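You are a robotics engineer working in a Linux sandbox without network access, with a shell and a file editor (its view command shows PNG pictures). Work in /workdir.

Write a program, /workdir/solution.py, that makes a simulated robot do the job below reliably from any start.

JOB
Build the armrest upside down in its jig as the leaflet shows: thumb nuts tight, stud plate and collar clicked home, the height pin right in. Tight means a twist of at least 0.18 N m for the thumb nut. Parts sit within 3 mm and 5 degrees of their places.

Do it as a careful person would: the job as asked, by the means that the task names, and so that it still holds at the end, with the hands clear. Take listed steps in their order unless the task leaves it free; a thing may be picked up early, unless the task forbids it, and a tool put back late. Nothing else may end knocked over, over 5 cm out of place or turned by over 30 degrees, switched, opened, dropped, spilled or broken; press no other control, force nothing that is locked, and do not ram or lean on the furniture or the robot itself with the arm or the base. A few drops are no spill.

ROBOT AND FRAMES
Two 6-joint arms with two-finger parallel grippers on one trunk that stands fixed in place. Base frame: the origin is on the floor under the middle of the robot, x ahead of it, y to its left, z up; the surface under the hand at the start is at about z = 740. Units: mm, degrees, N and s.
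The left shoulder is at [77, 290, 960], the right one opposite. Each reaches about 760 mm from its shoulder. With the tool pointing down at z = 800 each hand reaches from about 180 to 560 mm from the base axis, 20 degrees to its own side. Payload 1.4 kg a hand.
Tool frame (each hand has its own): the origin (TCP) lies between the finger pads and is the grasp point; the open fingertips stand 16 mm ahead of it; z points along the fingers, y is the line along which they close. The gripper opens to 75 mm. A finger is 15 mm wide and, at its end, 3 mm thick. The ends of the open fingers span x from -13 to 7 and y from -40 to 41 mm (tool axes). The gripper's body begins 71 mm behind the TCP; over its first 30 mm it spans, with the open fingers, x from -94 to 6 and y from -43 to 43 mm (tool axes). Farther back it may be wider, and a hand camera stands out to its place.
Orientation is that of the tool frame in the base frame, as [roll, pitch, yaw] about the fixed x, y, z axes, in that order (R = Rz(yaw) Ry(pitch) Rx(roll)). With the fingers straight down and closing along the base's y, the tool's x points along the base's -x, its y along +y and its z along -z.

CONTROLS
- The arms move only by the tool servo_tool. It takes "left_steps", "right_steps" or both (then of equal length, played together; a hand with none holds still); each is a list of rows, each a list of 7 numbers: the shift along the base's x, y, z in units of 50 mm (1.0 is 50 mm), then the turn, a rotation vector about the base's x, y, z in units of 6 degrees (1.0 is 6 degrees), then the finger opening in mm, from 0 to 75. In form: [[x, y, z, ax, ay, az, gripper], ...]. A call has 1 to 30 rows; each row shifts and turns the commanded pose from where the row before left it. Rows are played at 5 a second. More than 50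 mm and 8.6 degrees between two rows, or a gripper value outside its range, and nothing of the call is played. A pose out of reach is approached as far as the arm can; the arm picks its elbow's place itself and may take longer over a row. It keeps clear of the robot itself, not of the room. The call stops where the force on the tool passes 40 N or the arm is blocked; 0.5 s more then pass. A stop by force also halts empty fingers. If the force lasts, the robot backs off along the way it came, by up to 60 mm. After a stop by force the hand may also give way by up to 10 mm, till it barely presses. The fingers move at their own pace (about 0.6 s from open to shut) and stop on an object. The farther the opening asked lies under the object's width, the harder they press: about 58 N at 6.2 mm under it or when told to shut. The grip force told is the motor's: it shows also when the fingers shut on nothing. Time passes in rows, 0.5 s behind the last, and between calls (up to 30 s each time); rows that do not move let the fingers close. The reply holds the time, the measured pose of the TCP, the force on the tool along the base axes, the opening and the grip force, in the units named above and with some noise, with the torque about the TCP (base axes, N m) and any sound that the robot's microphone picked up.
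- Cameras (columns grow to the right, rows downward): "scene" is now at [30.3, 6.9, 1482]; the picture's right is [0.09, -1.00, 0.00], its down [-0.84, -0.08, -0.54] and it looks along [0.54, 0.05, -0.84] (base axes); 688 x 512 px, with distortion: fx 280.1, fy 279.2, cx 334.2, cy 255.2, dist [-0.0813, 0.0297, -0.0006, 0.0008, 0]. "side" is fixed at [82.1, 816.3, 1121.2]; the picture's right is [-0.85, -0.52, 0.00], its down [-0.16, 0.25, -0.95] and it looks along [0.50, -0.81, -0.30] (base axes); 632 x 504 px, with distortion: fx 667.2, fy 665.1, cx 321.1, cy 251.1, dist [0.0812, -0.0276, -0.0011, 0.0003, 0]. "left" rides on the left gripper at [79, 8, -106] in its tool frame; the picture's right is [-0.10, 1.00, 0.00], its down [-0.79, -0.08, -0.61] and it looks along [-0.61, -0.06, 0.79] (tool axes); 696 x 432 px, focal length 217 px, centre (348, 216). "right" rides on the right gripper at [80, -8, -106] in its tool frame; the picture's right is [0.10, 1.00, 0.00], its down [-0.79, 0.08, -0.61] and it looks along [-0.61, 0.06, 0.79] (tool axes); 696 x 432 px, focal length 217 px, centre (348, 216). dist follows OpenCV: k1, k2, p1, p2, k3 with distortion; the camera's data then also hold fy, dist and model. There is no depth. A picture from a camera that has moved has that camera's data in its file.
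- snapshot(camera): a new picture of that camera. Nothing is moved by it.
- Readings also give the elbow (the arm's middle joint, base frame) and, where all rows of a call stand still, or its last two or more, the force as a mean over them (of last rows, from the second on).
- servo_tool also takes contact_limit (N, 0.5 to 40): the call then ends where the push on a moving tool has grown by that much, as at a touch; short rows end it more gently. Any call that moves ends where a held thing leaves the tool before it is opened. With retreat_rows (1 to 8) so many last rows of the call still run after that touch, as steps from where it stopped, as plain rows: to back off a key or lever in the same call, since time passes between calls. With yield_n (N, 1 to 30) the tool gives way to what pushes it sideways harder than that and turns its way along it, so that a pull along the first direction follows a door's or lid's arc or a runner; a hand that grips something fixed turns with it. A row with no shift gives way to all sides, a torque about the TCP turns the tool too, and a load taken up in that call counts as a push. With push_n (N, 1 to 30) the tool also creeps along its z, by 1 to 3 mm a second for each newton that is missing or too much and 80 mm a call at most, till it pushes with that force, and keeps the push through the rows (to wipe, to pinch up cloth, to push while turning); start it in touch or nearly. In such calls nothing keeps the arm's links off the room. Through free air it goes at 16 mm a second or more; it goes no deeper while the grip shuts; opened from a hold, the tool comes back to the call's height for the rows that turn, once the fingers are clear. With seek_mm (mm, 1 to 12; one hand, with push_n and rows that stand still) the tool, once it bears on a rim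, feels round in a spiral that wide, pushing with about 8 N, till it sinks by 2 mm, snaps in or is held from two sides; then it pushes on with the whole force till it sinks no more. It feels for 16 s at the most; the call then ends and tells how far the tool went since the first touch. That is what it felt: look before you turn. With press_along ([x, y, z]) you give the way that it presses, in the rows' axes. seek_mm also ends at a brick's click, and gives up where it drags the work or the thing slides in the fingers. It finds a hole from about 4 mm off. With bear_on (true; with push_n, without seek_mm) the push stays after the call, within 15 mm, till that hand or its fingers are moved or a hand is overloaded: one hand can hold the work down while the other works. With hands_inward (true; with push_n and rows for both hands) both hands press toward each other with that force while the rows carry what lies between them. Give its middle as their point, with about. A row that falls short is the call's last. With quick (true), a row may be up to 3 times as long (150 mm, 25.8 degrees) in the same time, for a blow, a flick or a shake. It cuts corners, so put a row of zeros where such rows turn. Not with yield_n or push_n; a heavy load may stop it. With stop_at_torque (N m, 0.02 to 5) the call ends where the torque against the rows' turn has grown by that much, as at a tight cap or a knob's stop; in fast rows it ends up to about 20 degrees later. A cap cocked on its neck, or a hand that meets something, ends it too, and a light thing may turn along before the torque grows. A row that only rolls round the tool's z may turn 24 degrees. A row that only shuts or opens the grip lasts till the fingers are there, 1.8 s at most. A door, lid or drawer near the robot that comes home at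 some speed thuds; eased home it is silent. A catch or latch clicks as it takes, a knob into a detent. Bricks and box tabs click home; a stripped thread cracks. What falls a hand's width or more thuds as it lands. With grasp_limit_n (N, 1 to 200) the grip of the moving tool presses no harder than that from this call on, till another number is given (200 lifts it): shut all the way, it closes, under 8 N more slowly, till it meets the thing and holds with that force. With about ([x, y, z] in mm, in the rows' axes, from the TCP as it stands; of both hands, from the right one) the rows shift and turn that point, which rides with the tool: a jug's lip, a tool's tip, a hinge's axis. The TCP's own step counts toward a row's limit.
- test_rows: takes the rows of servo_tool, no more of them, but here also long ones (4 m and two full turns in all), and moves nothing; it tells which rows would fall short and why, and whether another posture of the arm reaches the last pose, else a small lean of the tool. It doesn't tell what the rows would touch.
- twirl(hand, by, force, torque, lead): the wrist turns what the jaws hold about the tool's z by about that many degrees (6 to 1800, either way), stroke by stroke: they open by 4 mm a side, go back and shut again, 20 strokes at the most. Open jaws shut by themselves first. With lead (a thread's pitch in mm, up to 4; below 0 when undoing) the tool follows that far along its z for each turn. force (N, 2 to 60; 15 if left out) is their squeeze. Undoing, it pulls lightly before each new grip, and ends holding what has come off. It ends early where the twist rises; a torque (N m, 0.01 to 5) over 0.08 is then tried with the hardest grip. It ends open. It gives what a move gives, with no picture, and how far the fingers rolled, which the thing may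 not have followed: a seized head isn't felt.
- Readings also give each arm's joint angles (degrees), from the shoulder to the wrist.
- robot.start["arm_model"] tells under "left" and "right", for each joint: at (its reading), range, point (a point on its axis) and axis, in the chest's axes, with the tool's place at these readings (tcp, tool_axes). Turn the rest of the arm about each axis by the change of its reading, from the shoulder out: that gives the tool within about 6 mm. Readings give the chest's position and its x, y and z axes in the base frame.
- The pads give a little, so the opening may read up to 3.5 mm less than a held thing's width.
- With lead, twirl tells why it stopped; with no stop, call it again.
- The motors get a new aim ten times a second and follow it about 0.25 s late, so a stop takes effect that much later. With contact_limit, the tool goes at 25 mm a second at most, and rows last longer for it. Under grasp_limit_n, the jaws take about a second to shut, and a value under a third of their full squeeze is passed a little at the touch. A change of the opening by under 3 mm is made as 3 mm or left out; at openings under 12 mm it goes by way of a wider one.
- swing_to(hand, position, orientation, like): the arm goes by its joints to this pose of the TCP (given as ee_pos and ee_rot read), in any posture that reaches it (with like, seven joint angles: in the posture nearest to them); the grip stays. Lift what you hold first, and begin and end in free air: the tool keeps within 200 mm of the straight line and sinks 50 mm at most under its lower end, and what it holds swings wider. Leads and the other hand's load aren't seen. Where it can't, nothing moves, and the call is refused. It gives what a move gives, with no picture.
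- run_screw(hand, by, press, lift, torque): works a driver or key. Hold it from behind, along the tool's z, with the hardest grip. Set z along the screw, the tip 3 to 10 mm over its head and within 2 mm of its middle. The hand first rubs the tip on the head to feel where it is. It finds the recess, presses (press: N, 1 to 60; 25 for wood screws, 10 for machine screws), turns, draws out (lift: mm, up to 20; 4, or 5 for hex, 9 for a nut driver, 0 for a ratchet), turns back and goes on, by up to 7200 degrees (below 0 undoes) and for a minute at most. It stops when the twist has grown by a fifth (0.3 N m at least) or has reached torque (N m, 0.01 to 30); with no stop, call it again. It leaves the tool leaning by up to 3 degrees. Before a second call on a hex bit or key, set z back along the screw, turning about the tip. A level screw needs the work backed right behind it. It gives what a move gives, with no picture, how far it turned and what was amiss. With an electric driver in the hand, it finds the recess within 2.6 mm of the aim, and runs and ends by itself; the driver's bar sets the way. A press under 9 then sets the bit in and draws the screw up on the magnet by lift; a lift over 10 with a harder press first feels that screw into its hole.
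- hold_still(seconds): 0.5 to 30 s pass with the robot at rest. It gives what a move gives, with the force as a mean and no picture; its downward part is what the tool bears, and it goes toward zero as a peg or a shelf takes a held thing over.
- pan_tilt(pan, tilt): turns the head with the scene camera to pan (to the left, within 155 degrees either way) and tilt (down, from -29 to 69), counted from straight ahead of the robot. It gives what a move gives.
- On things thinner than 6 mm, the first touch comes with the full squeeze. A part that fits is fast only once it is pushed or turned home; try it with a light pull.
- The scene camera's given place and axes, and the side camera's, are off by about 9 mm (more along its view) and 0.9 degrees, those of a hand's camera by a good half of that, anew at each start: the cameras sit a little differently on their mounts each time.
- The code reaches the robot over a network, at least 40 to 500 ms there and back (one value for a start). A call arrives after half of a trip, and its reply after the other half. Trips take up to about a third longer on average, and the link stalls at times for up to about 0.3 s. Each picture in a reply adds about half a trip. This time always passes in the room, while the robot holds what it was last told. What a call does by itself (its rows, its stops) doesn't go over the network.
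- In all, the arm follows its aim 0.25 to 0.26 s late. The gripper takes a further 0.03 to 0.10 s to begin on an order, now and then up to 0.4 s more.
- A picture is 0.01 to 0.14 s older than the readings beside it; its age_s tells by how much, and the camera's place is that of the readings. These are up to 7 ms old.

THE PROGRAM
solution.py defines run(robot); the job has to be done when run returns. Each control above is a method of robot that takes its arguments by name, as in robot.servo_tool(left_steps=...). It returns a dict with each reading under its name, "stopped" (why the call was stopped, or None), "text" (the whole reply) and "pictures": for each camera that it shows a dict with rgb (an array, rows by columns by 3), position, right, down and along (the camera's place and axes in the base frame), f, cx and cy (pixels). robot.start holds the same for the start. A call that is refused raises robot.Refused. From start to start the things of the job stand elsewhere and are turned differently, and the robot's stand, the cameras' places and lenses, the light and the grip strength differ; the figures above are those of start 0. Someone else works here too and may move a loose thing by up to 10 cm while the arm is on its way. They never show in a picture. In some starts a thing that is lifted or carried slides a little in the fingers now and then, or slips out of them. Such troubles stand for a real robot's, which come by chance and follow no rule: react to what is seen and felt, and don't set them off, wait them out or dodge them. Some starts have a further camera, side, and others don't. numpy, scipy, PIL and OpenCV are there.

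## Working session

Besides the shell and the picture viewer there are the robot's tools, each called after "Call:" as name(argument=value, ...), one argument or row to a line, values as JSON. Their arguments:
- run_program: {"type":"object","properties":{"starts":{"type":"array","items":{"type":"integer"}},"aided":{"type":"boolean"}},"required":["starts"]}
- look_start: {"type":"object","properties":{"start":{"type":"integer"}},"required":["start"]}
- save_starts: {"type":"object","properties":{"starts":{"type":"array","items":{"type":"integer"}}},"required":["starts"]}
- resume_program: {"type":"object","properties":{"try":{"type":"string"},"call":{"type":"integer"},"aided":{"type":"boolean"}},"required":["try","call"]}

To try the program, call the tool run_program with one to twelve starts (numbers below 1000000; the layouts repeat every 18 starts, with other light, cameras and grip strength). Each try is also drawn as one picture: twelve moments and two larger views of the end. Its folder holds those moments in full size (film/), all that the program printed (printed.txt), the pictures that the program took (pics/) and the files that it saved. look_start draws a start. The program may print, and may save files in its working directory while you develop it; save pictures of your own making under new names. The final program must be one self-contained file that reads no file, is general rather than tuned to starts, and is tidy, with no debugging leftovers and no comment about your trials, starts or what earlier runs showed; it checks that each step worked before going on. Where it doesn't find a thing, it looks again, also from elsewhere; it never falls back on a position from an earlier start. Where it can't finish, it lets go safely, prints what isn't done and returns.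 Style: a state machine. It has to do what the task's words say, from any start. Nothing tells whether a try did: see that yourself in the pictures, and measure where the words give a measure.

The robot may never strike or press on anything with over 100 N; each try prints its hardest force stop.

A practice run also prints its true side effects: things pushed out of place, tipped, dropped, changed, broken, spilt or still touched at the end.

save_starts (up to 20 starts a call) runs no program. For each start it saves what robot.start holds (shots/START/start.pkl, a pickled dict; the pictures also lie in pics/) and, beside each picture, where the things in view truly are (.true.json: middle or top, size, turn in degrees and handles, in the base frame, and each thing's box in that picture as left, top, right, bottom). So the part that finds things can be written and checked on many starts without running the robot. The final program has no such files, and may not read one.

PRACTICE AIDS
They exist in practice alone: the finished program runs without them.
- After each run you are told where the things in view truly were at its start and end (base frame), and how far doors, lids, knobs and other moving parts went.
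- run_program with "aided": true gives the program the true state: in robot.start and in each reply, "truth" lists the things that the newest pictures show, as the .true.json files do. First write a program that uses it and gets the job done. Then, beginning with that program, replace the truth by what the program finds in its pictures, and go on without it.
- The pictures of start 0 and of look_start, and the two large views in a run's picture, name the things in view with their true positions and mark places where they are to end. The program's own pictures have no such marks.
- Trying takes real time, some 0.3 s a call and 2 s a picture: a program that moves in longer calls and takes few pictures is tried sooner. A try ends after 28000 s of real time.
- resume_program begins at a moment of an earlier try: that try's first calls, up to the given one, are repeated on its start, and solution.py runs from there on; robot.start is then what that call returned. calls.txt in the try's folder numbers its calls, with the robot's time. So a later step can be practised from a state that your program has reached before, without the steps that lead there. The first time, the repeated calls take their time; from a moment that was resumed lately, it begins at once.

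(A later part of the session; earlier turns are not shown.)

```bash
cd /workdir; cat src/00_head.py src/10_geometry.py src/15_kinematics.py
```

```text
import copy
import os

os.environ.setdefault("OPENBLAS_NUM_THREADS", "1")

import cv2
import numpy as np
from scipy.spatial import ConvexHull
from scipy.spatial.transform import Rotation

cv2.setNumThreads(1)
# ---------------------------------------------------------------- rigid motions

X, Y, Z = np.eye(3)


def rot(axis, degrees):
    """Rotation matrix (or a stack of them) about a unit axis."""
    angle = np.radians(np.asarray(degrees, float))[..., None, None]
    cross = np.cross(np.eye(3), axis)
    return np.eye(3) + np.sin(angle) * cross + (1 - np.cos(angle)) * (cross @ cross)


def frame(turn=np.eye(3), place=(0, 0, 0)):
    """Homogeneous pose (or a stack of them)."""
    turn, place = np.asarray(turn, float), np.asarray(place, float)
    pose = np.zeros(np.broadcast_shapes(turn.shape[:-2], place.shape[:-1]) + (4, 4))
    pose[..., :3, :3], pose[..., :3, 3], pose[..., 3, 3] = turn, place, 1
    return pose


def shift(x=0.0, y=0.0, z=0.0):
    return frame(place=(x, y, z))


def inv(pose):
    turn = np.swapaxes(pose[..., :3, :3], -1, -2)
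    return frame(turn, -(turn @ pose[..., :3, 3:])[..., 0])


def carry(pose, points):
    """Points (n, 3) taken through a pose or a stack of poses."""
    return np.asarray(points, float) @ np.swapaxes(pose[..., :3, :3], -1, -2) + pose[..., None, :3, 3]


def unit(vector):
    vector = np.asarray(vector, float)
    return vector / np.maximum(np.linalg.norm(vector, axis=-1, keepdims=True), 1e-12)


def from_twist(twist):
    """Pose of a small motion [x, y, z in mm, rotation vector in degrees]."""
    twist = np.asarray(twist, float)
    return frame(Rotation.from_rotvec(twist[..., 3:], degrees=True).as_matrix(), twist[..., :3])


def to_twist(pose):
    turn = Rotation.from_matrix(pose[..., :3, :3]).as_rotvec(degrees=True)
    return np.concatenate([pose[..., :3, 3], turn], -1)


def apart(a, b):
    """Distance and angle between two poses."""
    twist = to_twist(inv(a) @ b)
    return np.linalg.norm(twist[..., :3], axis=-1), np.linalg.norm(twist[..., 3:], axis=-1)


def angle_between(a, b):
    return np.degrees(np.arccos(np.clip(np.sum(unit(a) * unit(b), -1), -1, 1)))


def turn_onto(a, b):
    """The shortest rotation that takes direction a to direction b."""
    axis = np.cross(a, b)
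    if np.linalg.norm(axis) < 1e-9:
        axis = np.cross(a, X if abs(a[0]) < 0.9 else Y)
    return rot(unit(axis), angle_between(a, b))


def turned_about(point, turn):
    return frame(turn, point - turn @ point)


# ---------------------------------------------------------------- shapes

class Solid:
    """A convex piece: the hull of some points."""

    def __init__(self, points, material=None):
        self.points = np.asarray(points, float)
        self.material = material
        planes = ConvexHull(self.points).equations
        self.planes = planes[np.unique(planes.round(4) + 0.0, axis=0, return_index=True)[1]]
        self.centre = (self.points.min(0) + self.points.max(0)) / 2
        self.half = self.points.max(0) - self.centre
        self.radius = np.linalg.norm(self.points - self.centre, axis=1).max()

    def moved(self, pose):
        return Solid(carry(pose, self.points), self.material)

    def height(self, points):
        """How far points lie outside (a lower bound; below 0 inside)."""
        return (points @ self.planes[:, :3].T + self.planes[:, 3]).max(-1)

    def edges(self):
        """Corner numbers and the two face normals of each edge."""
        on = np.abs(self.points @ self.planes[:, :3].T + self.planes[:, 3]) < 1e-3
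        shared = np.triu(on.T.astype(int) @ on, 1)
        for a, b in zip(*np.nonzero(shared >= 2)):
            corners = np.flatnonzero(on[:, a] & on[:, b])
            yield corners[0], corners[-1], self.planes[a, :3], self.planes[b, :3]


def box(xs, ys, zs, material=None):
    return Solid([(x, y, z) for x in xs for y in ys for z in zs], material)


def loft(*layers, material=None):
    """Hull of outlines at several heights: (outline, z), ..."""
    return Solid(np.vstack([np.c_[outline, np.full(len(outline), z)] for outline, z in layers]), material)


def prism(outline, low, high, material=None):
    return loft((outline, low), (outline, high), material=material)


def circle(radius, x=0.0, y=0.0, sides=24):
    angles = np.arange(sides) * 2 * np.pi / sides
    return np.c_[x + radius * np.cos(angles), y + radius * np.sin(angles)]


def rounded(length, width, radius, steps=5):
    """Outline of a rectangle with round corners."""
    arc = np.radians(np.linspace(0, 90, steps + 1))
    quarter = np.c_[length / 2 - radius + radius * np.cos(arc), width / 2 - radius + radius * np.sin(arc)]
    return np.vstack([quarter * sign for sign in ((1, 1), (-1, 1), (-1, -1), (1, -1))])


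def sleeve(outer, inner, low, high, material=None):
    """Four walls round a rectangular opening; outer and inner are (length, width)."""
    (a, b), (c, d) = np.divide(outer, 2), np.divide(inner, 2)
    return ([box((-a, a), (s * d, s * b), (low, high), material) for s in (1, -1)]
            + [box((s * c, s * a), (-d, d), (low, high), material) for s in (1, -1)])


def round_sleeve(outline, inner, low, high, material=None):
    """The same inside a rounded outline."""
    (a, b), side = np.divide(inner, 2), outline[:, 1].max()
    end = np.vstack([outline[outline[:, 0] > 0], [(a, side), (a, -side)]])
    return ([box((-a, a), (s * b, s * side), (low, high), material) for s in (1, -1)]
            + [prism(s * end, low, high, material) for s in (1, -1)])


def thinned(points, cell):
    """Numbers of the points that remain when one is kept in each cell of a grid."""
    return np.sort(np.unique(np.floor(points / cell + 0.37).astype(int), axis=0, return_index=True)[1])


def rim(centre, normal, radius):
    """The mouth of a bore, or a screw head: a circle drawn on a face."""
    return carry(frame(turn_onto(Z, np.asarray(normal, float)), centre),
                 np.c_[circle(radius, sides=12), np.zeros(12)]), np.asarray(normal, float)


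CREASE, CORNER, CURVED, DRAWN = range(4)


class Shape:
    """A union of convex solids, with sample points along the edges that a camera can see."""

    def __init__(self, solids, rims=(), step=2.0):
        self.solids = solids
        self.corners = np.vstack([s.points for s in solids] + [loop for loop, _ in rims])
        self.centre = (self.corners.min(0) + self.corners.max(0)) / 2
        self.half = self.corners.max(0) - self.centre
        self.radius = np.linalg.norm(self.corners - self.centre, axis=1).max()
        self.centres = np.array([s.centre for s in solids])
        self.radii = np.array([s.radius for s in solids])
        most = max(len(s.planes) for s in solids)
        self.planes = np.array([np.resize(s.planes, (most, 4)) for s in solids], np.float32)
        rows, first = [], 0
        for solid in solids:
            rows += [(first + i, first + j, a, b, CURVED if a @ b > 0.9 else CREASE) for i, j, a, b in solid.edges()]
            first += len(solid.points)
        for loop, normal in rims:
            rows += [(first + i, first + (i + 1) % len(loop), normal, normal, DRAWN) for i in range(len(loop))]
            first += len(loop)
        self._sample_edges(*map(np.array, zip(*rows)), step)
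        self.cloud = self.points[thinned(self.points, 1.5 * step)]

    def _sample_edges(self, start, end, side_a, side_b, kind, step):
        along = self.corners[end] - self.corners[start]
        length = np.linalg.norm(along, axis=1)
        count = np.maximum(1, np.round(length / step)).astype(int)
        edge = np.repeat(np.arange(len(count)), count)
        share = (np.arange(len(edge)) - np.repeat(np.cumsum(count) - count, count) + 0.5) / count[edge]
        points = self.corners[start][edge] + share[:, None] * along[edge]
        a, b, kind = side_a[edge], side_b[edge], kind[edge]
        cosine = np.sum(a * b, 1, keepdims=True)
        over_a = self.height(points + 0.03 * a - 0.15 * unit(b - cosine * a)) < 0
        over_b = self.height(points + 0.03 * b - 0.15 * unit(a - cosine * b)) < 0
        beyond = self.height(points + 0.1 * unit(a + b)) < 0
        hollow = (over_a ^ over_b) & beyond & (kind == CREASE)
        keep = hollow | ~(over_a | over_b | beyond)
        a, b = np.where((hollow & over_a)[:, None], -a, a), np.where((hollow & over_b)[:, None], -b, b)
        self.kind = np.where(hollow, CORNER, kind)[keep]
        self.points, self.side_a, self.side_b = points[keep], a[keep], b[keep]
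        self.tangent, self.length = unit(along)[edge][keep], (length / count)[edge][keep]
        self.ends, self.share = np.c_[start, end][edge][keep], share[keep]

    def height(self, points, limit=20.0):
        """How far points lie outside the shape, up to a limit (a lower bound; below 0 inside)."""
        flat = points.reshape(-1, 3)
        height = np.full(len(flat), float(limit))
        near = np.flatnonzero(np.all(np.abs(flat - self.centre) < self.half + limit, 1))
        flat = flat[near].T.copy()
        for solid in self.solids if len(near) else ():
            outside = np.maximum(np.abs(flat - solid.centre[:, None]) - solid.half[:, None], 0)
            outside = np.sqrt(np.sum(outside ** 2, 0))
            close = np.flatnonzero(outside < limit)
            if len(close):
                above = (solid.planes[:, :3] @ flat[:, close] + solid.planes[:, 3:]).max(0)
                above = np.where(outside[close] > 0, np.maximum(above, outside[close]), above)
                height[near[close]] = np.minimum(height[near[close]], above)
        return height.reshape(points.shape[:-1])

    def facing(self, eye):
        """Numbers of the edge samples that an eye would see if nothing were in the way."""
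        sight = unit(eye - self.points)
        a, b = np.sum(sight * self.side_a, 1), np.sum(sight * self.side_b, 1)
        shown = np.choose(self.kind, [(a > 0) | (b > 0), (a > 0) & (b > 0), a * b < 0, a > 0.25])
        return np.flatnonzero(shown)

    def hides(self, points, eye, grow=-0.2):
        """Which points the shape hides from the eye; all in the shape's own frame."""
        hidden = np.zeros(len(points), bool)
        ray = eye - points
        span = np.linalg.norm(ray, axis=1)
        way = ray / span[:, None]
        to_centre = self.centres - eye
        reach = np.clip(-way @ to_centre.T, 0, span[:, None])
        miss = np.sum(to_centre ** 2, 1) + reach * (reach + 2 * way @ to_centre.T)
        point, solid = np.nonzero(miss < (self.radii + max(grow, 0)) ** 2)
        if len(point):
            planes = self.planes[solid]
            height = np.einsum("npk,nk->np", planes[..., :3], points[point].astype(np.float32)) + planes[..., 3] - grow
            slope = np.einsum("npk,nk->np", planes[..., :3], ray[point].astype(np.float32))
            cut = -height / np.where(np.abs(slope) < 1e-6, 1e-6, slope)
            enter = np.where(slope <= -1e-6, cut, 0).max(1)
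            leave = np.where(slope > -1e-6, cut, 1).min(1)
            hidden[point[np.maximum(enter, 0) < np.minimum(leave, 1)]] = True
        return hidden
# ---------------------------------------------------------------- the arms

SIDES = {"left": 1, "right": -1}
SHOULDER, UPPER_ARM, FOREARM, FOREARM_BEND, WRIST = 20.0, 264.0, 252.2, 13.76, 74.0
WRIST_TO_TCP = np.array([44.0, 0.0, 166.3])
JOINT_RANGE = np.array([[-148, 148], [-88, 118], [2, 175], [-88, 88], [-88, 88], [-118, 118]], float)
DOWN = np.diag([-1.0, 1.0, -1.0])


def arm_base(side):
    return np.array([60.0, 300.0 * SIDES[side], 960.0])


def joints_of(side, reply):
    """The six moving joints: swing, shoulder, elbow, wrist pitch, wrist yaw and roll."""
    read, sign = reply[side + "_joint angles"], -SIDES[side]
    return np.array([sign * read[0], read[1], read[3], read[4], sign * (read[5] - 90), sign * read[6]])


def pose_of(side, reply):
    return frame(Rotation.from_euler("xyz", reply[side + "_ee_rot"], degrees=True).as_matrix(), reply[side + "_ee_pos"])


def joint_places(side, joints):
    """Shoulder, elbow, wrist pitch joint and wrist centre, for one set of joints or a stack."""
    slope = np.radians(np.cumsum(joints[..., 1:4], -1) - [0, FOREARM_BEND, 0])
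    links = np.array([UPPER_ARM, FOREARM, WRIST])
    out = SHOULDER + np.cumsum(np.insert(links * np.sin(slope), 0, 0, -1), -1)
    up = np.cumsum(np.insert(links * np.cos(slope), 0, 0, -1), -1)
    swing = np.radians(joints[..., :1])
    return arm_base(side) + np.stack([out * np.cos(swing), out * np.sin(swing), up], -1)


def tool_pose(side, joints):
    joints = np.asarray(joints, float)
    turn = (rot(Z, joints[..., 0]) @ rot(Y, joints[..., 1:4].sum(-1))
            @ rot(X, joints[..., 4]) @ rot(Z, joints[..., 5]))
    return frame(turn, joint_places(side, joints)[..., 3, :] + turn @ WRIST_TO_TCP)


def solve_joints(side, pose):
    """Joints for tool poses, and how far they keep from their limits (degrees; below 0 out of reach)."""
    turn = pose[..., :3, :3]
    wrist = pose[..., :3, 3] - turn @ WRIST_TO_TCP - arm_base(side)
    swing = np.degrees(np.arctan2(wrist[..., 1], wrist[..., 0]))
    local = rot(Z, -swing) @ turn
    pitch = np.arctan2(local[..., 0, 2], local[..., 2, 2]) % (2 * np.pi)
    out = np.hypot(wrist[..., 0], wrist[..., 1]) - SHOULDER - WRIST * np.sin(pitch)
    up = wrist[..., 2] - WRIST * np.cos(pitch)
    bend = np.arccos(np.clip((out ** 2 + up ** 2 - UPPER_ARM ** 2 - FOREARM ** 2) / (2 * UPPER_ARM * FOREARM), -1, 1))
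    shoulder = np.degrees(np.arctan2(out, up) - np.arctan2(FOREARM * np.sin(bend), UPPER_ARM + FOREARM * np.cos(bend)))
    elbow = np.degrees(bend) + FOREARM_BEND
    joints = np.stack([swing, shoulder, elbow, np.degrees(pitch) - shoulder - elbow,
                       -np.degrees(np.arcsin(np.clip(local[..., 1, 2], -1, 1))),
                       np.degrees(np.arctan2(local[..., 1, 0], local[..., 1, 1]))], -1)
    room = np.minimum(joints - JOINT_RANGE[:, 0], JOINT_RANGE[:, 1] - joints).min(-1)
    return joints, np.minimum(room, UPPER_ARM + FOREARM - np.hypot(out, up))


def twist_of_turns(pose, points, axes):
    """The tool's twist, in its own axes, for one degree about each of some axes (6 by n)."""
    back = np.swapaxes(pose[..., :3, :3], -1, -2)
    moved = np.radians(np.cross(axes, pose[..., None, :3, 3] - points))
    return np.concatenate([back @ np.swapaxes(moved, -1, -2), back @ np.swapaxes(axes, -1, -2)], -2)


def joint_slopes(side, joints):
    """The tool's twist for one degree of each joint."""
    pose, places = tool_pose(side, joints), joint_places(side, joints)
    swing = rot(Z, joints[..., 0])
    yaw = swing @ rot(Y, joints[..., 1:4].sum(-1))
    axes = np.stack([swing[..., 2]] + 3 * [swing[..., 1]] + [yaw[..., 0], pose[..., :3, 2]], -2)
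    points = np.insert(places[..., [0, 1, 2, 3, 3], :], 0, arm_base(side), -2)
    return twist_of_turns(pose, points, axes)


def link_balls(side, joints):
    """Centres and radii of balls that cover the arm from the shoulder to the wrist."""
    shoulder, elbow, pitch, centre = np.moveaxis(joint_places(side, joints), -2, 0)
    back = -(rot(Z, joints[..., 0]) @ rot(Y, joints[..., 1:4].sum(-1)))[..., 0]
    centres = ([shoulder + share * (elbow - shoulder) for share in (0, 0.25, 0.5, 0.75, 1)]
               + [elbow + share * (pitch - elbow) for share in (0.2, 0.4, 0.6, 0.8, 1)]
               + [(pitch + centre) / 2 + 20 * back, centre, centre + 50 * back])
    return np.stack(centres, -2), np.array([55, 45, 45, 45, 50, 70, 60, 50, 45, 45, 48, 42, 40.0])
```

```bash
cd /workdir; cat src/20_models.py
```

```text
# ---------------------------------------------------------------- the bench
# The bench frame has its origin on the table under the middle of the jig's nest, x to the back, z up.

TABLE_HEIGHT = 740.0
BOARD = 8.0
BOARDS = [((-59.6, 45.2), (-135, 135)), ((-120, 150), (165, 385)), ((-120, 150), (-405, -165))]
STUD = 66.0


def nest_block(inner, half):
    outline = ((inner, BOARD), (inner, 22.6), (inner + 2.9, 28), (inner + 12, 28), (inner + 12, BOARD))
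    return np.array([(u, v, z) for v in (-half, half) for u, z in outline])


def bench_shape():
    solids = [box(xs, ys, (0, BOARD), "wood") for xs, ys in BOARDS]
    screws = [rim((x, y, BOARD + 0.2), Z, 4.1) for xs, ys in BOARDS
              for x in np.add(xs, (8.8, -8.8)) for y in np.add(ys, (8.8, -8.8))]
    for sign in (1, -1):
        solids += [Solid(nest_block(29.8, 12) * [sign, 1, 1] + [0, y, 0], "wood") for y in (72, -72)]
        solids.append(Solid(nest_block(110.7, 14)[:, [1, 0, 2]] * [1, sign, 1], "wood"))
    solids += [wall.moved(shift(40.2, -350)) for wall in sleeve((40, 70), (13.1, 39.2), BOARD, 42, "wood")]
    solids += [prism(circle(2.7, -95, y, 16), BOARD, 12.8, "metal") for y in (-375, -315, -255, -195)]
    return Shape(solids, screws)


def rests_shape():
    """The bars under the glide strip and the forks under the pin."""
    solids = [box((79, 123), (y - 3, y + 3), (BOARD, 16), "wood") for y in (230, 320)]
    solids += [box((x - 2, x + 2), (-283, -267), (BOARD, 26), "wood") for x in (84, 104)]
    solids += [box((x - 2, x + 2), (y - 1.8, y + 1.8), (26, 32), "wood") for x in (84, 104) for y in (-281.2, -268.8)]
    return Shape(solids + [box((64, 74), (-279, -271), (BOARD, 18), "wood")])


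BENCH, RESTS = bench_shape(), rests_shape()
LEAFLET = Shape([Solid([(x, y, z) for y in (-210, 210) for x, z in ((0, 0), (153, 265), (193, 0))], "paper")], step=6)
ROOM = Shape([box((-2000, 2000), (-2000, 2000), (-200, 0)),
              box((-2000, 2000), (-2000, -535), (0, 2000)),
              box((410, 2000), (-2000, 2000), (0, 2000)),
              box((-140, 410), (445, 2000), (0, 110)),
              box((150, 410), (445, 2000), (0, 280))], step=2000)
STAND = Shape([box((-75, 157), (-410, 410), (868, 895)), prism(circle(55), 895, 1560)]
              + [prism(circle(55, 60, y), 895, 960) for y in (300, -300)], step=8)

# ---------------------------------------------------------------- the gripper

TIP = 16.0
# z, straight edge, back edge, inner face, outer face and outer face at the back edge of the finger on +y
FINGER_PROFILE = [(13.6, 6.2, -5.5, -0.3, 2.2, 2.9), (8.6, 5.9, -10.4, -0.2, 3.8, 3.6), (-4.4, 5.9, -22.0, 0.1, 5.4, 5.4),
                  (-22.4, 6.0, -37.9, 1.2, 11.3, 10.4), (-38.4, 6.0, -52.7, 2.3, 18.4, 18.4),
                  (-46.4, 6.1, -65.4, 2.8, 21.5, 20.8), (-52.4, 6.0, -92.1, 3.9, 24.4, 11.0),
                  (-60.4, 8.0, -91.7, 4.0, 23.0, 16.8)]


def finger_shape(sign, profile):
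    cuts = [[(front, sign * inner, z), (front, sign * outer, z), (back, sign * outer_back, z), (back, sign * inner, z)]
            for z, front, back, inner, outer, outer_back in profile]
    return Shape([Solid(a + b) for a, b in zip(cuts, cuts[1:])])


FINGERS = {sign: finger_shape(sign, FINGER_PROFILE) for sign in (1, -1)}
FINGER_ROOM = finger_shape(1, [(TIP, 7, -6, 0, 3, 3), (8.6, 7, -11, 0, 4, 4), (-4.4, 7, -22.5, 0, 6, 6), FINGER_PROFILE[3],
                               (-46.4, 7, -64, 2.8, 22, 22), (-53, 7, -94, 4, 25, 14), (-69, 10, -94, 4, 25, 20)])
PALM = [box((-96, 12), (-45, 45), (-91, -59)), box((-96, -68), (-18, 18), (-116, -91)),
        prism(circle(31, -44, sides=12), -200, -91)]
PALM_SHAPE = Shape(PALM, step=8)
BODY_ROOM = {side: Shape(PALM + [Solid([(x, y + sign * dy, z + dz) for x, dy, dz in ((-16, 0, 0), (80, 8, 10))
                                        for y in (-7, 7) for z in (-131, -117)]),
                                 box((68, 109), (sign * 8 - 16, sign * 8 + 16), (-134, -93))], step=5)
             for side, sign in SIDES.items()}


def hand_points(side, gap):
    finger = FINGER_ROOM.cloud + [0, gap / 2, 0]
    finger = np.vstack([finger[finger[:, 2] > -10], finger[finger[:, 2] <= -10][::3]])
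    return np.vstack([finger, finger * [1, -1, 1], BODY_ROOM[side].cloud[::2], FINGER_ROOM.corners[:4] + [0, gap / 2, 0],
                      (FINGER_ROOM.corners[:4] + [0, gap / 2, 0]) * [1, -1, 1], BODY_ROOM[side].corners])


def hand_corners(side, gap):
    finger = FINGER_ROOM.corners + [0, gap / 2, 0]
    return np.vstack([finger, finger * [1, -1, 1], BODY_ROOM[side].corners])


def hand_height(side, gap, points, limit):
    """How far points (tool frame) lie from the gripper."""
    folded = np.stack([points[..., 0], np.abs(points[..., 1]) - gap / 2, points[..., 2]], -1)
    return np.minimum(FINGER_ROOM.height(folded, limit), BODY_ROOM[side].height(points, limit))


# ---------------------------------------------------------------- the parts
# Each part's frame has z up as it sits in the armrest, with the origin at its foot.

def pad_shape():
    outline = rounded(220, 58, 18)
    return Shape([prism(outline, 0, 20, "black")] + round_sleeve(outline, (180, 39.4), 20, 26, "black"))


def plate_shape():
    studs = [loft((circle(2.8, x, 0, 16), 14), (circle(2.8, x, 0, 16), 47), (circle(1.8, x, 0, 16), 48), material="metal")
             for x in (STUD, -STUD)]
    return Shape([prism(rounded(178, 38, 0.8, 1), 0, 14.1, "blue")] + studs)


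def strip_shape():
    holes = [rim((x, 0, z), Z * sign, 3.7) for x in (STUD, -STUD) for z, sign in ((0, -1), (8, 1))]
    return Shape([prism(rounded(170, 36, 5.2), 0, 8, "white")], holes)


def column_shape():
    solids = [prism(rounded(170, 36, 8.6), 0, 6, "black")] + sleeve((55.4, 29.3), (48.2, 22.1), 6, 96, "black")
    solids += [Solid([(sign * x, y, z) for y in (-2.1, 2.1) for x, z in ((27.7, 6), (44, 6), (27.7, 30))], "black")
               for sign in (1, -1)]
    holes = [rim((x, 0, 6), Z, 3.4) for x in (STUD, -STUD)] + [rim((0, sign * 14.65, 42.2), Y * sign, 4.0) for sign in (1, -1)]
    return Shape(solids, holes)


def spacer_shape():
    return Shape([prism(circle(11), 0, 8, "metal")], [rim((0, 0, z), Z * sign, 3.3) for z, sign in ((0, -1), (8, 1))])


def nut_shape():
    return Shape([prism(circle(6.9), 0, 11.9, "yellow"), prism(circle(13.1), 11.9, 24, "yellow")], [rim((0, 0, 0), -Z, 3.3)])


def liner_shape():
    solids = []
    for length, side, heights in ((23.1, 10.5, (0, 30.6)), (28, 15, (30.6, 40))):
        solids += [box((19.4, length), (-side, side), heights, "white")]
        solids += [box((0, 19.4), (sign * 6.55, sign * side), heights, "white") for sign in (1, -1)]
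    return Shape(solids)


def collar_shape():
    outline = rounded(64, 38, 2.6, 2)
    return Shape(round_sleeve(outline, (41.5, 15.4), 18.3, 22, "grey") + round_sleeve(outline, (56.8, 30.8), 0, 18.3, "grey"))


def bracket_shape():
    def oblong(a, b):
        return np.array([(x, y) for x in (-a, a) for y in (-b, b)])
    solids = [loft((oblong(17.6, 4.5), 0), (oblong(19, 5.9), 4.4), (oblong(19, 5.9), 126.9), material="metal"),
              prism(rounded(38, 91, 3.7, 3) + [0, 39.6], 126.9, 135, "metal")]
    holes = [rim((0, sign * 5.9, z), Y * sign, 4.6) for sign in (1, -1) for z in (18, 36)]
    holes += [rim((0, y, z), Z * sign, 3.3) for y in (40, 68) for z, sign in ((135, 1), (126.9, -1))]
    return Shape(solids, holes)


def pin_shape():
    shaft = loft((circle(2.6, sides=16), 0), (circle(4, sides=16), 2), (circle(4, sides=16), 34), material="metal")
    return Shape([prism(circle(11.8), 34, 48, "red"), shaft])


def grid(xs, ys, zs):
    return np.array([(x, y, z) for x in np.ravel(xs) for y in np.ravel(ys) for z in np.ravel(zs)], float)


def lowest(shape, turns):
    """How far below its origin the shape reaches when turned."""
    return (turns[..., 2, :] @ shape.corners.T).min(-1)


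def ground_under(place):
    """The height of the board or the table at a place."""
    return BOARD * any(xs[0] < place[0] < xs[1] and ys[0] < place[1] < ys[1] for xs, ys in BOARDS)


class Kind:
    """A sort of part: its shape, where it can be pinched, and how it can lie on a table."""

    def __init__(self, name, shape, turns, weight, balance, pinches, rests):
        self.name, self.shape = name, shape
        self.round = turns > 2
        self.symmetries = frame(rot(Z, np.arange(turns) * 360 / turns))
        self.weight, self.balance = weight, np.array(balance, float)
        self.pinches = pinches  # closing axis, width and the points that may lie just inside the fingertips
        self.rests = [unit(down) for down in rests]
        self.material = max(shape.solids, key=lambda solid: np.prod(solid.half)).material

    def twin(self, pose, like):
        """Of the poses that look the same, the one nearest to another."""
        relative = np.swapaxes(pose[..., :3, :3], -1, -2) @ like[..., :3, :3]
        angle = np.degrees(np.arctan2(relative[..., 1, 0] - relative[..., 0, 1], relative[..., 0, 0] + relative[..., 1, 1]))
        step = 360 / len(self.symmetries)
        return pose @ frame(rot(Z, angle if self.round else step * np.rint(angle / step)))

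    def differences(self, poses, pose):
        """How far the part's corners lie from those at another pose."""
        corners = self.shape.centre + self.shape.half * grid(*3 * [(-0.8, 0.8)])
        return np.linalg.norm(carry(self.twin(poses, pose), corners) - carry(pose, corners), axis=-1).max(-1)

    def face_up(self, poses):
        """The same poses, with a part whose two faces are alike taken as right way up."""
        over = (poses[:, 2, 2] < 0) & (self in (SPACER, STRIP))
        return np.where(over[:, None, None], poses @ turned_about(self.shape.centre, rot(X, 180)), poses)

    def downs(self):
        """All directions in the part's own axes that may point down when it lies."""
        downs = np.vstack([self.symmetries[:, :3, :3] @ down for down in self.rests])
        return downs[thinned(downs, 0.01)]

    def levelled(self, pose):
        """The pose in which the part lies on the board or the table, on its nearest rest."""
        downs = self.downs() @ pose[:3, :3].T
        middle = carry(pose, [self.balance])[0]
        level = turned_about(middle, turn_onto(downs[downs[:, 2].argmin()], -Z)) @ pose
        level[2, 3] = ground_under(middle) - lowest(self.shape, level[:3, :3])
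        return level


PAD = Kind("arm pad", pad_shape(), 2, 2.0, (0, 0, 12),
           [(Y, 58, grid(np.arange(-80, 81, 16), 0, (9, 12, 16)))], [-Z, Z, Y])
PLATE = Kind("stud plate", plate_shape(), 2, 1.2, (0, 0, 9),
             [(Y, 38, grid(np.arange(-45, 46, 15), 0, (8, 12, 13.5, 15, 16.5))),
              (Z, 14.1, grid((-30, -15, 0, 15, 30), (-12, -4, 4, 12), 7.05))], [-Z, Y, (0, 0.74, 0.67)])
STRIP = Kind("glide strip", strip_shape(), 2, 0.5, (0, 0, 4),
             [(Y, 36, grid(np.arange(-48, 49, 12), 0, (4, 6, 7.5, 9, 10.5)))], [-Z, Y])
COLUMN = Kind("arm column", column_shape(), 2, 1.3, (0, 0, 32),
              [(Y, 29.3, grid((-12, 0, 12), 0, (45, 60, 75))), (X, 55.4, grid(0, 0, (45, 60, 75)))], [-Z, Y])
SPACER = Kind("spacer", spacer_shape(), 24, 0.1, (0, 0, 4),
              [(Y, 22, grid(0, 0, (4, 6, 7, 8, 9, 10)))], [-Z, X])
NUT = Kind("thumb nut", nut_shape(), 24, 0.1, (0, 0, 15),
           [(Y, 26, grid(0, 0, (15, 18, 21)))], [-Z, Z, (0.89, 0, -0.46), X])
LINER = Kind("slide liner", liner_shape(), 1, 0.2, (13.5, 0, 25),
             [(Y, 30, grid((9, 14, 19, 23), 0, (33, 35.5, 38))), (Y, 21, grid((9, 15), 0, (8, 16))),
              (X, 28, grid(14, (-8, 0, 8), (33, 35.5, 38)))], [-Z, Z, -X, X, Y, -Y])
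COLLAR = Kind("column collar", collar_shape(), 2, 0.3, (0, 0, 13),
              [(Y, 38, grid((-14, 0, 14), 0, (9, 12, 15))), (X, 64, grid(0, (-6, 0, 6), (9, 12, 15))),
               (Z, 22, grid((-14, 0, 14), (-12, 12), 11))], [-Z, Z, Y, X])
BRACKET = Kind("seat bracket", bracket_shape(), 1, 3.0, (0, 13, 85),
               [(X, 38, np.vstack([grid(0, (-3, 0, 3), (70, 85, 100, 112, 120, 128)), grid(0, (8, 18, 30), (128, 131, 134))])),
                (Y, 11.8, grid((-10, 0, 10), 0, (60, 75, 90))), (Z, 8.1, grid((-10, 0, 10), (30, 42, 54), 130.95))],
               [X, -X, (0, 0.85, -0.52), -Y, Z])
PIN = Kind("height pin", pin_shape(), 24, 0.2, (0, 0, 34),
           [(Y, 23.4, grid(0, 0, (39, 41.5, 44)))], [(0.97, 0, -0.23), X, Z])
KINDS = [PAD, PLATE, STRIP, COLUMN, SPACER, SPACER, NUT, NUT, LINER, LINER, COLLAR, BRACKET, PIN]
```

```bash
cd /workdir; cat src/30_vision.py src/40_world.py
```

```text
# ---------------------------------------------------------------- pictures

def spread(mm, degrees):
    """Covariance of a pose from its standard deviations."""
    return np.diag(np.r_[np.broadcast_to(mm, 3), np.broadcast_to(degrees, 3)].astype(float) ** 2)


def upright_spread(pose, across, up, lean, yaw):
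    """Covariance, in a pose's own axes, of deviations given along and about the bench's axes."""
    back = np.kron(np.eye(2), pose[:3, :3].T)
    return back @ spread((across, across, up), (lean, lean, yaw)) @ back.T


def camera_pose(picture):
    """The camera's pose in the base frame as the picture gives it."""
    u, _, v = np.linalg.svd(np.c_[picture["right"], picture["down"], picture["along"]])
    return frame(u @ v, picture["position"])


class Node:
    """An uncertain pose; its covariance is in its own axes."""

    def __init__(self, pose, cov=None):
        self.pose = pose
        self.cov = cov


def chain_pose(chain):
    pose = np.eye(4)
    for node in chain:
        pose = pose @ node.pose
    return pose


class Body:
    """A shape at the end of a chain of nodes."""

    def __init__(self, shape, chain, trust=1.0, blur=0.0):
        self.shape, self.chain = shape, chain
        self.trust = trust  # weight of its edges in a fit; 0 for something that is only in the way
        self.blur = blur  # mm by which it is taken larger when it hides other things

    @property
    def pose(self):
        return chain_pose(self.chain)


class View:
    """A picture, the chain of nodes to its camera, and the bodies that stood in it."""

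    def __init__(self, picture, chain, bodies=()):
        self.chain, self.bodies = chain, list(bodies)
        self.focal = np.array([picture["f"], picture.get("fy", picture["f"])], float)
        self.middle = np.array([picture["cx"], picture["cy"]], float) - 0.5
        self.rgb = np.asarray(picture["rgb"])[..., :3]
        self.size = np.array(self.rgb.shape[1::-1])
        if "dist" in picture:
            lens = np.array([[self.focal[0], 0, self.middle[0]], [0, self.focal[1], self.middle[1]], [0, 0, 1]])
            maps = cv2.initUndistortRectifyMap(lens, np.array(picture["dist"], float), None, lens,
                                               tuple(self.size), cv2.CV_32FC1)
            self.rgb = cv2.remap(self.rgb, *maps, cv2.INTER_CUBIC, borderMode=cv2.BORDER_REPLICATE)
        self.smooth = cv2.GaussianBlur(self.rgb.astype(np.float32), (0, 0), 0.6)

    @property
    def pose(self):
        return chain_pose(self.chain)

    def without(self, parts):
        """The same picture with some parts only in the way."""
        view, doubtful = copy.copy(self), [part.body for part in parts]
        view.bodies = [Body(body.shape, body.chain, 0, 1) if body in doubtful else body for body in self.bodies]
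        return view

    def pixels(self, seen):
        """Pixels of points given in the camera's axes."""
        return seen[..., :2] / np.maximum(seen[..., 2:], 1.0) * self.focal + self.middle

    def project(self, points):
        return self.pixels(carry(inv(self.pose), points))

    def inside(self, pixels, margin=3):
        return np.all((pixels > margin) & (pixels < self.size - 1 - margin), -1)

    def on_plane(self, pixels, height):
        """Where the rays through pixels meet a level plane."""
        pose = self.pose
        rays = np.c_[(np.atleast_2d(pixels) - self.middle) / self.focal, np.ones(len(np.atleast_2d(pixels)))]
        rays = rays @ pose[:3, :3].T
        return pose[:3, 3] + rays * ((height - pose[2, 3]) / np.minimum(rays[:, 2], -1e-3))[:, None]

    def hidden(self, points, skip=None):
        """Which points (world frame) the bodies hide."""
        eye = self.pose[:3, 3]
        hidden = np.zeros(len(points), bool)
        for body in self.bodies:
            if body is not skip and not hidden.all():
                back = inv(body.pose)
                todo = np.flatnonzero(~hidden)
                hidden[todo] = body.shape.hides(carry(back, points[todo]), carry(back, [eye])[0], body.blur - 0.2)
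        return hidden

    def outline(self, body, spacing=3.0):
        """Numbers and weights of the body's edge samples that show in this picture."""
        shape, local = body.shape, inv(self.pose) @ body.pose
        eye = inv(local)[:3, 3]
        index = shape.facing(eye)
        seen = carry(local, shape.points[index])
        pixels = self.pixels(seen)
        tip = self.pixels(seen + shape.tangent[index] @ local[:3, :3].T * shape.length[index, None])
        drawn = np.linalg.norm(tip - pixels, axis=1) * ((seen[:, 2] > 20) & self.inside(pixels))
        total = np.floor(np.cumsum(np.minimum(drawn, spacing)) / spacing)
        keep = np.diff(total, prepend=0) > 0
        index, weight = index[keep], np.maximum(drawn[keep], spacing)
        keep = ~shape.hides(shape.points[index], eye)
        index, weight = index[keep], weight[keep]
        keep = ~self.hidden(carry(body.pose, shape.points[index]), skip=body)
        return index[keep], np.minimum(weight[keep], 6.0)

    def contrast(self, pixels, normals, reach):
        """Strength of the edges met along each normal, at whole pixels from -reach to reach."""
        steps = np.arange(-reach - 0.5, reach + 1)
        line = pixels[:, None] + steps[:, None] * normals[:, None]
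        across = np.c_[-normals[:, 1], normals[:, 0]][:, None]
        colour = sum(cv2.remap(self.smooth, (line + k * across).astype(np.float32), None, cv2.INTER_LINEAR,
                               borderMode=cv2.BORDER_REPLICATE) for k in (-1.3, 0, 1.3)) / 3
        change = np.diff(colour, axis=1)
        grey = change.mean(2, keepdims=True)
        slope = np.sqrt(grey[..., 0] ** 2 + 2.0 * np.mean((change - grey) ** 2, 2))
        level = colour.mean(2)
        level = np.minimum.reduce([np.roll(level, k, 1) for k in (-2, -1, 0, 1)])[:, :-1]
        return slope, 1.0 + 0.02 * level


class Match:
    """The edges found near one body's outline in one picture."""

    def __init__(self, view, body, reach, spacing=3.0):
        self.view, self.body, self.reach = view, body, reach
        self.index, self.weight = view.outline(body, spacing)
        if not len(self.index):
            return
        local = inv(view.pose) @ body.pose
        seen = carry(local, body.shape.points[self.index])
        self.pixels = view.pixels(seen)
        along = unit(view.pixels(seen + 0.1 * body.shape.tangent[self.index] @ local[:3, :3].T) - self.pixels)
        self.normals = np.c_[along[:, 1], -along[:, 0]]
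        slope, noise = view.contrast(self.pixels, self.normals, reach + 1)
        before, here, after = slope[:, :-2], slope[:, 1:-1], slope[:, 2:]
        peak = (here >= before) & (here > after)
        self.place = np.arange(-reach, reach + 1) + peak * 0.5 * (before - after) / np.minimum(before - 2 * here + after, -1e-6)
        ratio = (here / noise[:, 1:-1]) ** 2
        self.strength = peak * ratio / (ratio + 2.0) * np.minimum(1, 0.5 + here / (cv2.dilate(here, np.ones((1, 7))) + 1e-6)) ** 2

    def linear(self):
        """Offsets of the outline along the normals since matching, and their derivatives by node."""
        view, body = self.view, self.body
        back = inv(view.pose)
        seen = carry(back @ body.pose, body.shape.points[self.index])
        offset = np.sum((view.pixels(seen) - self.pixels) * self.normals, 1)
        scaled = self.normals * view.focal / seen[:, 2:]
        self.push = np.c_[scaled, -np.sum(scaled * seen[:, :2], 1) / seen[:, 2]]
        slopes = {}
        for chain, other, sign in ((body.chain, view.chain, 1), (view.chain, body.chain, -1)):
            pose = back
            for node in chain:
                pose = pose @ node.pose
                if node not in other:
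                    moment = np.radians(np.cross(seen - pose[:3, 3], self.push))
                    slopes[node] = sign * np.c_[self.push @ pose[:3, :3], moment @ pose[:3, :3]]
        return offset, slopes

    def nearest(self, offset, width):
        """For each sample the miss to the likeliest edge, and how much that edge counts."""
        miss = self.place - offset[:, None]
        vote = self.strength * np.exp(-0.5 * (miss / width) ** 2)
        best = vote.argmax(1)[:, None]
        return np.take_along_axis(miss, best, 1)[:, 0], np.take_along_axis(vote, best, 1)[:, 0]

    def field(self, width):
        """The best vote at every whole offset, less what any offset would get."""
        grid = np.arange(-self.reach, self.reach + 1)
        vote = self.strength.copy()
        for k in range(1, int(2.5 * width) + 1):
            faded = self.strength * np.exp(-0.5 * (k / width) ** 2)
            vote[:, k:] = np.maximum(vote[:, k:], faded[:, :-k])
            vote[:, :-k] = np.maximum(vote[:, :-k], faded[:, k:])
        return (vote - vote.mean(1, keepdims=True)) * (np.abs(grid) < self.reach)


class Fit:
    """Adjusts some nodes until the outlines of the bodies lie on the edges in the pictures."""

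    PIXEL_NOISE = 0.5
    COHERENCE = 25.0  # pixels of outline that count as one independent measurement

    def __init__(self, views, nodes):
        self.views, self.nodes = views, list(nodes)
        self.prior = [node.pose.copy() for node in self.nodes]
        self.prior_cov = np.zeros((6 * len(self.nodes),) * 2)
        for k, node in enumerate(self.nodes):
            self.prior_cov[6 * k:6 * k + 6, 6 * k:6 * k + 6] = node.cov
        self.prior_info = np.linalg.inv(self.prior_cov)
        self.cov = self.prior_cov

    def matches(self, reach, spacing=3.0):
        free = set(self.nodes)
        found = [Match(view, body, reach, spacing) for view in self.views for body in view.bodies
                 if body.trust and free & (set(view.chain) ^ set(body.chain))]
        return [match for match in found if len(match.index)]

    def jacobian(self, match):
        offset, slopes = match.linear()
        return offset, np.hstack([slopes.get(node, np.zeros((len(offset), 6))) for node in self.nodes])

    def strain(self):
        return np.concatenate([to_twist(inv(prior) @ node.pose) for prior, node in zip(self.prior, self.nodes)])

    def apply(self, step):
        for node, twist in zip(self.nodes, step.reshape(-1, 6)):
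            node.pose = node.pose @ from_twist(twist)

    def capture(self, reach, tries=1500):
        """Random search within the priors, for outlines that may be many pixels off."""
        matches = self.matches(reach, spacing=8.0)
        if not matches:
            return
        slopes = np.vstack([self.jacobian(match)[1] for match in matches]).astype(np.float32)
        weight = np.concatenate([match.weight * match.body.trust for match in matches]).astype(np.float32)
        first = np.arange(len(weight)) * (2 * reach + 1) + reach
        dice, strain = np.random.default_rng(0), self.strain()
        root = np.linalg.cholesky(self.prior_cov)
        cloud = dice.standard_normal((tries, len(root))) @ root.T * dice.uniform(0.3, 1.3, (tries, 1))
        for width in np.geomspace(max(reach / 7, 1.5), 1.2, 6):
            field = np.vstack([match.field(width) for match in matches]).astype(np.float32).ravel()
            offsets = np.clip(np.rint(cloud.astype(np.float32) @ slopes.T), -reach, reach).astype(np.int32)
            total = cloud + strain
            score = field[first + offsets] @ weight - 4 * np.sum(total @ self.prior_info * total, 1)
            best = cloud[np.argsort(-score)[:tries // 30]]
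            pick = dice.integers(len(best), size=(3, tries // 2))
            cloud = np.vstack([best, best[pick[0] // 3] + dice.uniform(0.1, 0.7, (tries // 2, 1)) * (best[pick[1]] - best[pick[2]])])
        self.apply(best[0])

    def settle(self, rounds=((5, (2.5, 1.8, 1.3)), (3, (1.2, 0.9, 0.8)))):
        """Gauss-Newton steps; each round looks for the edges anew within its reach."""
        for reach, widths in rounds:
            matches = self.matches(reach)
            for width in widths:
                info = self.prior_info.copy()
                pull = -self.prior_info @ self.strain()
                for match in matches:
                    offset, slopes = self.jacobian(match)
                    miss, vote = match.nearest(offset, width)
                    weight = vote * match.weight * match.body.trust / (self.COHERENCE * self.PIXEL_NOISE ** 2)
                    info += slopes.T @ (weight[:, None] * slopes)
                    pull += slopes.T @ (weight * miss)
                self.cov = np.linalg.inv(info)
                self.apply(self.cov @ pull)
        return self

    def cov_of(self, node):
        k = 6 * self.nodes.index(node)
        return self.cov[k:k + 6, k:k + 6]


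def support(views, body):
    """Pixels of the body's outline that show in the views, and the share of them that lies on edges."""
    shown = found = 0.0
    for view in views:
        match = Match(view, body, 3)
        if len(match.index):
            shown += match.weight.sum()
            found += match.weight @ match.nearest(np.zeros(len(match.index)), 0.8)[1]
    return shown, found / max(shown, 1.0)
# ---------------------------------------------------------------- what is known of the bench

class Probe:
    """Something that rides with the tool, ready to be tested against other bodies."""

    def __init__(self, points, height):
        self.points, self.height = points, height
        self.middle = (points.min(0) + points.max(0)) / 2
        self.radius = np.linalg.norm(points - self.middle, axis=1).max()

    @classmethod
    def of_hand(cls, side, gap):
        return cls(hand_points(side, gap), lambda points, limit: hand_height(side, gap, points, limit))

    @classmethod
    def of_shape(cls, shape, pose=np.eye(4)):
        return cls(carry(pose, shape.cloud), lambda points, limit: shape.height(carry(inv(pose), points), limit))

    def clearance(self, poses, bodies, limit=20.0):
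        """The least distance to the bodies at each pose, up to a limit."""
        least = np.full(len(poses), float(limit))
        for body in bodies:
            shape, local = body.shape, inv(body.pose) @ poses
            middles = carry(local, [self.middle])[:, 0]
            near = np.flatnonzero(shape.height(middles, self.radius + limit) < self.radius + limit)
            for first in range(0, len(near), 48):
                some = near[first:first + 48]
                least[some] = np.minimum(least[some], shape.height(carry(local[some], self.points), limit).min(1))
                reach = np.linalg.norm(shape.cloud - middles[some, None], axis=2) < self.radius + limit
                cloud = shape.cloud[reach.any(0)]
                if len(cloud):
                    least[some] = np.minimum(least[some], self.height(carry(inv(local[some]), cloud), limit).min(1))
        return least


class Part:
    """One loose part; it has a body while it is known where it lies."""

    def __init__(self, kind):
        self.kind = kind
        self.body = None
        self.seated = False

    @property
    def node(self):
        return self.body.chain[-1]

    @property
    def pose(self):
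        return self.body.pose

    @property
    def middle(self):
        return carry(self.pose, [self.kind.shape.centre])[0]

    def put(self, pose, cov):
        self.body = Body(self.kind.shape, [Node(pose, cov)])


class World:
    """The bench with all that stands on it, in the bench frame."""

    def __init__(self, base, leaflet):
        self.base = base
        self.bench = Body(BENCH, [])
        self.rests = Body(RESTS, [], trust=0, blur=1)
        self.room = Body(ROOM, [])
        self.stand = Body(STAND, [Node(base)], trust=0, blur=8)
        self.leaflet = Body(LEAFLET, [Node(leaflet)], trust=0, blur=3)
        self.unknown = [Body(Shape([box((-600, 400), (-600, 600), (0, 115))], step=2000), [])]
        self.parts = [Part(kind) for kind in KINDS]

    def lying(self, but=()):
        return [part for part in self.parts if part.body and part not in but]

    def in_sight(self):
        return [self.bench, self.rests, self.leaflet, self.stand] + [part.body for part in self.lying()]

    def obstacles(self, but=()):
        return ([self.room, self.bench, self.rests, self.leaflet, self.stand] + self.unknown
                + [part.body for part in self.lying(but)])


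def log_colour(rgb):
    return np.log(np.asarray(rgb, np.float32) + 4)


def find_bench(picture):
    """The world with the robot's base and the leaflet in their places, from a scene picture."""
    camera = Node(camera_pose(picture), spread(9, 1))
    view, cell, half = View(picture, [camera]), 8.0, 60
    ground = grid(np.arange(-500, 1500, cell), np.arange(-1200, 1200, cell), TABLE_HEIGHT + BOARD).reshape(250, 300, 3)
    colour = log_colour(view.smooth)
    warmth = cv2.remap(colour[..., 0] - colour[..., 2], view.project(ground).astype(np.float32), None,
                       cv2.INTER_LINEAR, borderMode=cv2.BORDER_REPLICATE)
    warmth = np.clip(warmth, *np.percentile(warmth, (5, 99))).astype(np.float32)
    patch = grid(*2 * [np.arange(-half, half + 1) * cell], BOARD / 2).reshape(2 * half + 1, 2 * half + 1, 3)
    best = []
    for yaw in np.arange(-90, 91, 3.0):
        height = BENCH.height(patch @ rot(Z, yaw), 60)
        wood, around = height <= 0, (height > 4) & (height < 50)
        template = wood / wood.sum() - around / around.sum()
        score = cv2.matchTemplate(warmth, template.astype(np.float32), cv2.TM_CCORR)
        middles = ground[half:-half, half:-half]
        score -= np.maximum(np.linalg.norm(middles[..., :2], axis=2) - 650, 0) * 1e-3
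        i, j = np.unravel_index(score.argmax(), score.shape)
        best.append((score[i, j], yaw, *middles[i, j, :2]))
    _, yaw, x, y = max(best)
    bench = Node(frame(rot(Z, yaw), (x, y, TABLE_HEIGHT)), spread((8, 8, 0.01), (0.01, 0.01, 2)))
    view.bodies = [Body(BENCH, [bench])]
    fit = Fit([view], [camera, bench])
    fit.capture(8)
    fit.settle()
    if support([view], view.bodies[0])[1] < 0.3:
        return None
    places = grid(np.arange(130, 281, 8), np.arange(-180, 181, 6), np.arange(-12, 13, 3))
    poses = bench.pose @ frame(rot(Z, places[:, 2]), places * [1, 1, 0])
    leaflet = Node(poses[Evidence(view).score(LEAFLET, poses, 0).argmax()], spread((8, 8, 0.1), (0.05, 0.05, 2)))
    view.bodies = [Body(LEAFLET, [leaflet])]
    Fit([view], [leaflet]).settle()
    return World(inv(bench.pose), inv(bench.pose) @ leaflet.pose)
```

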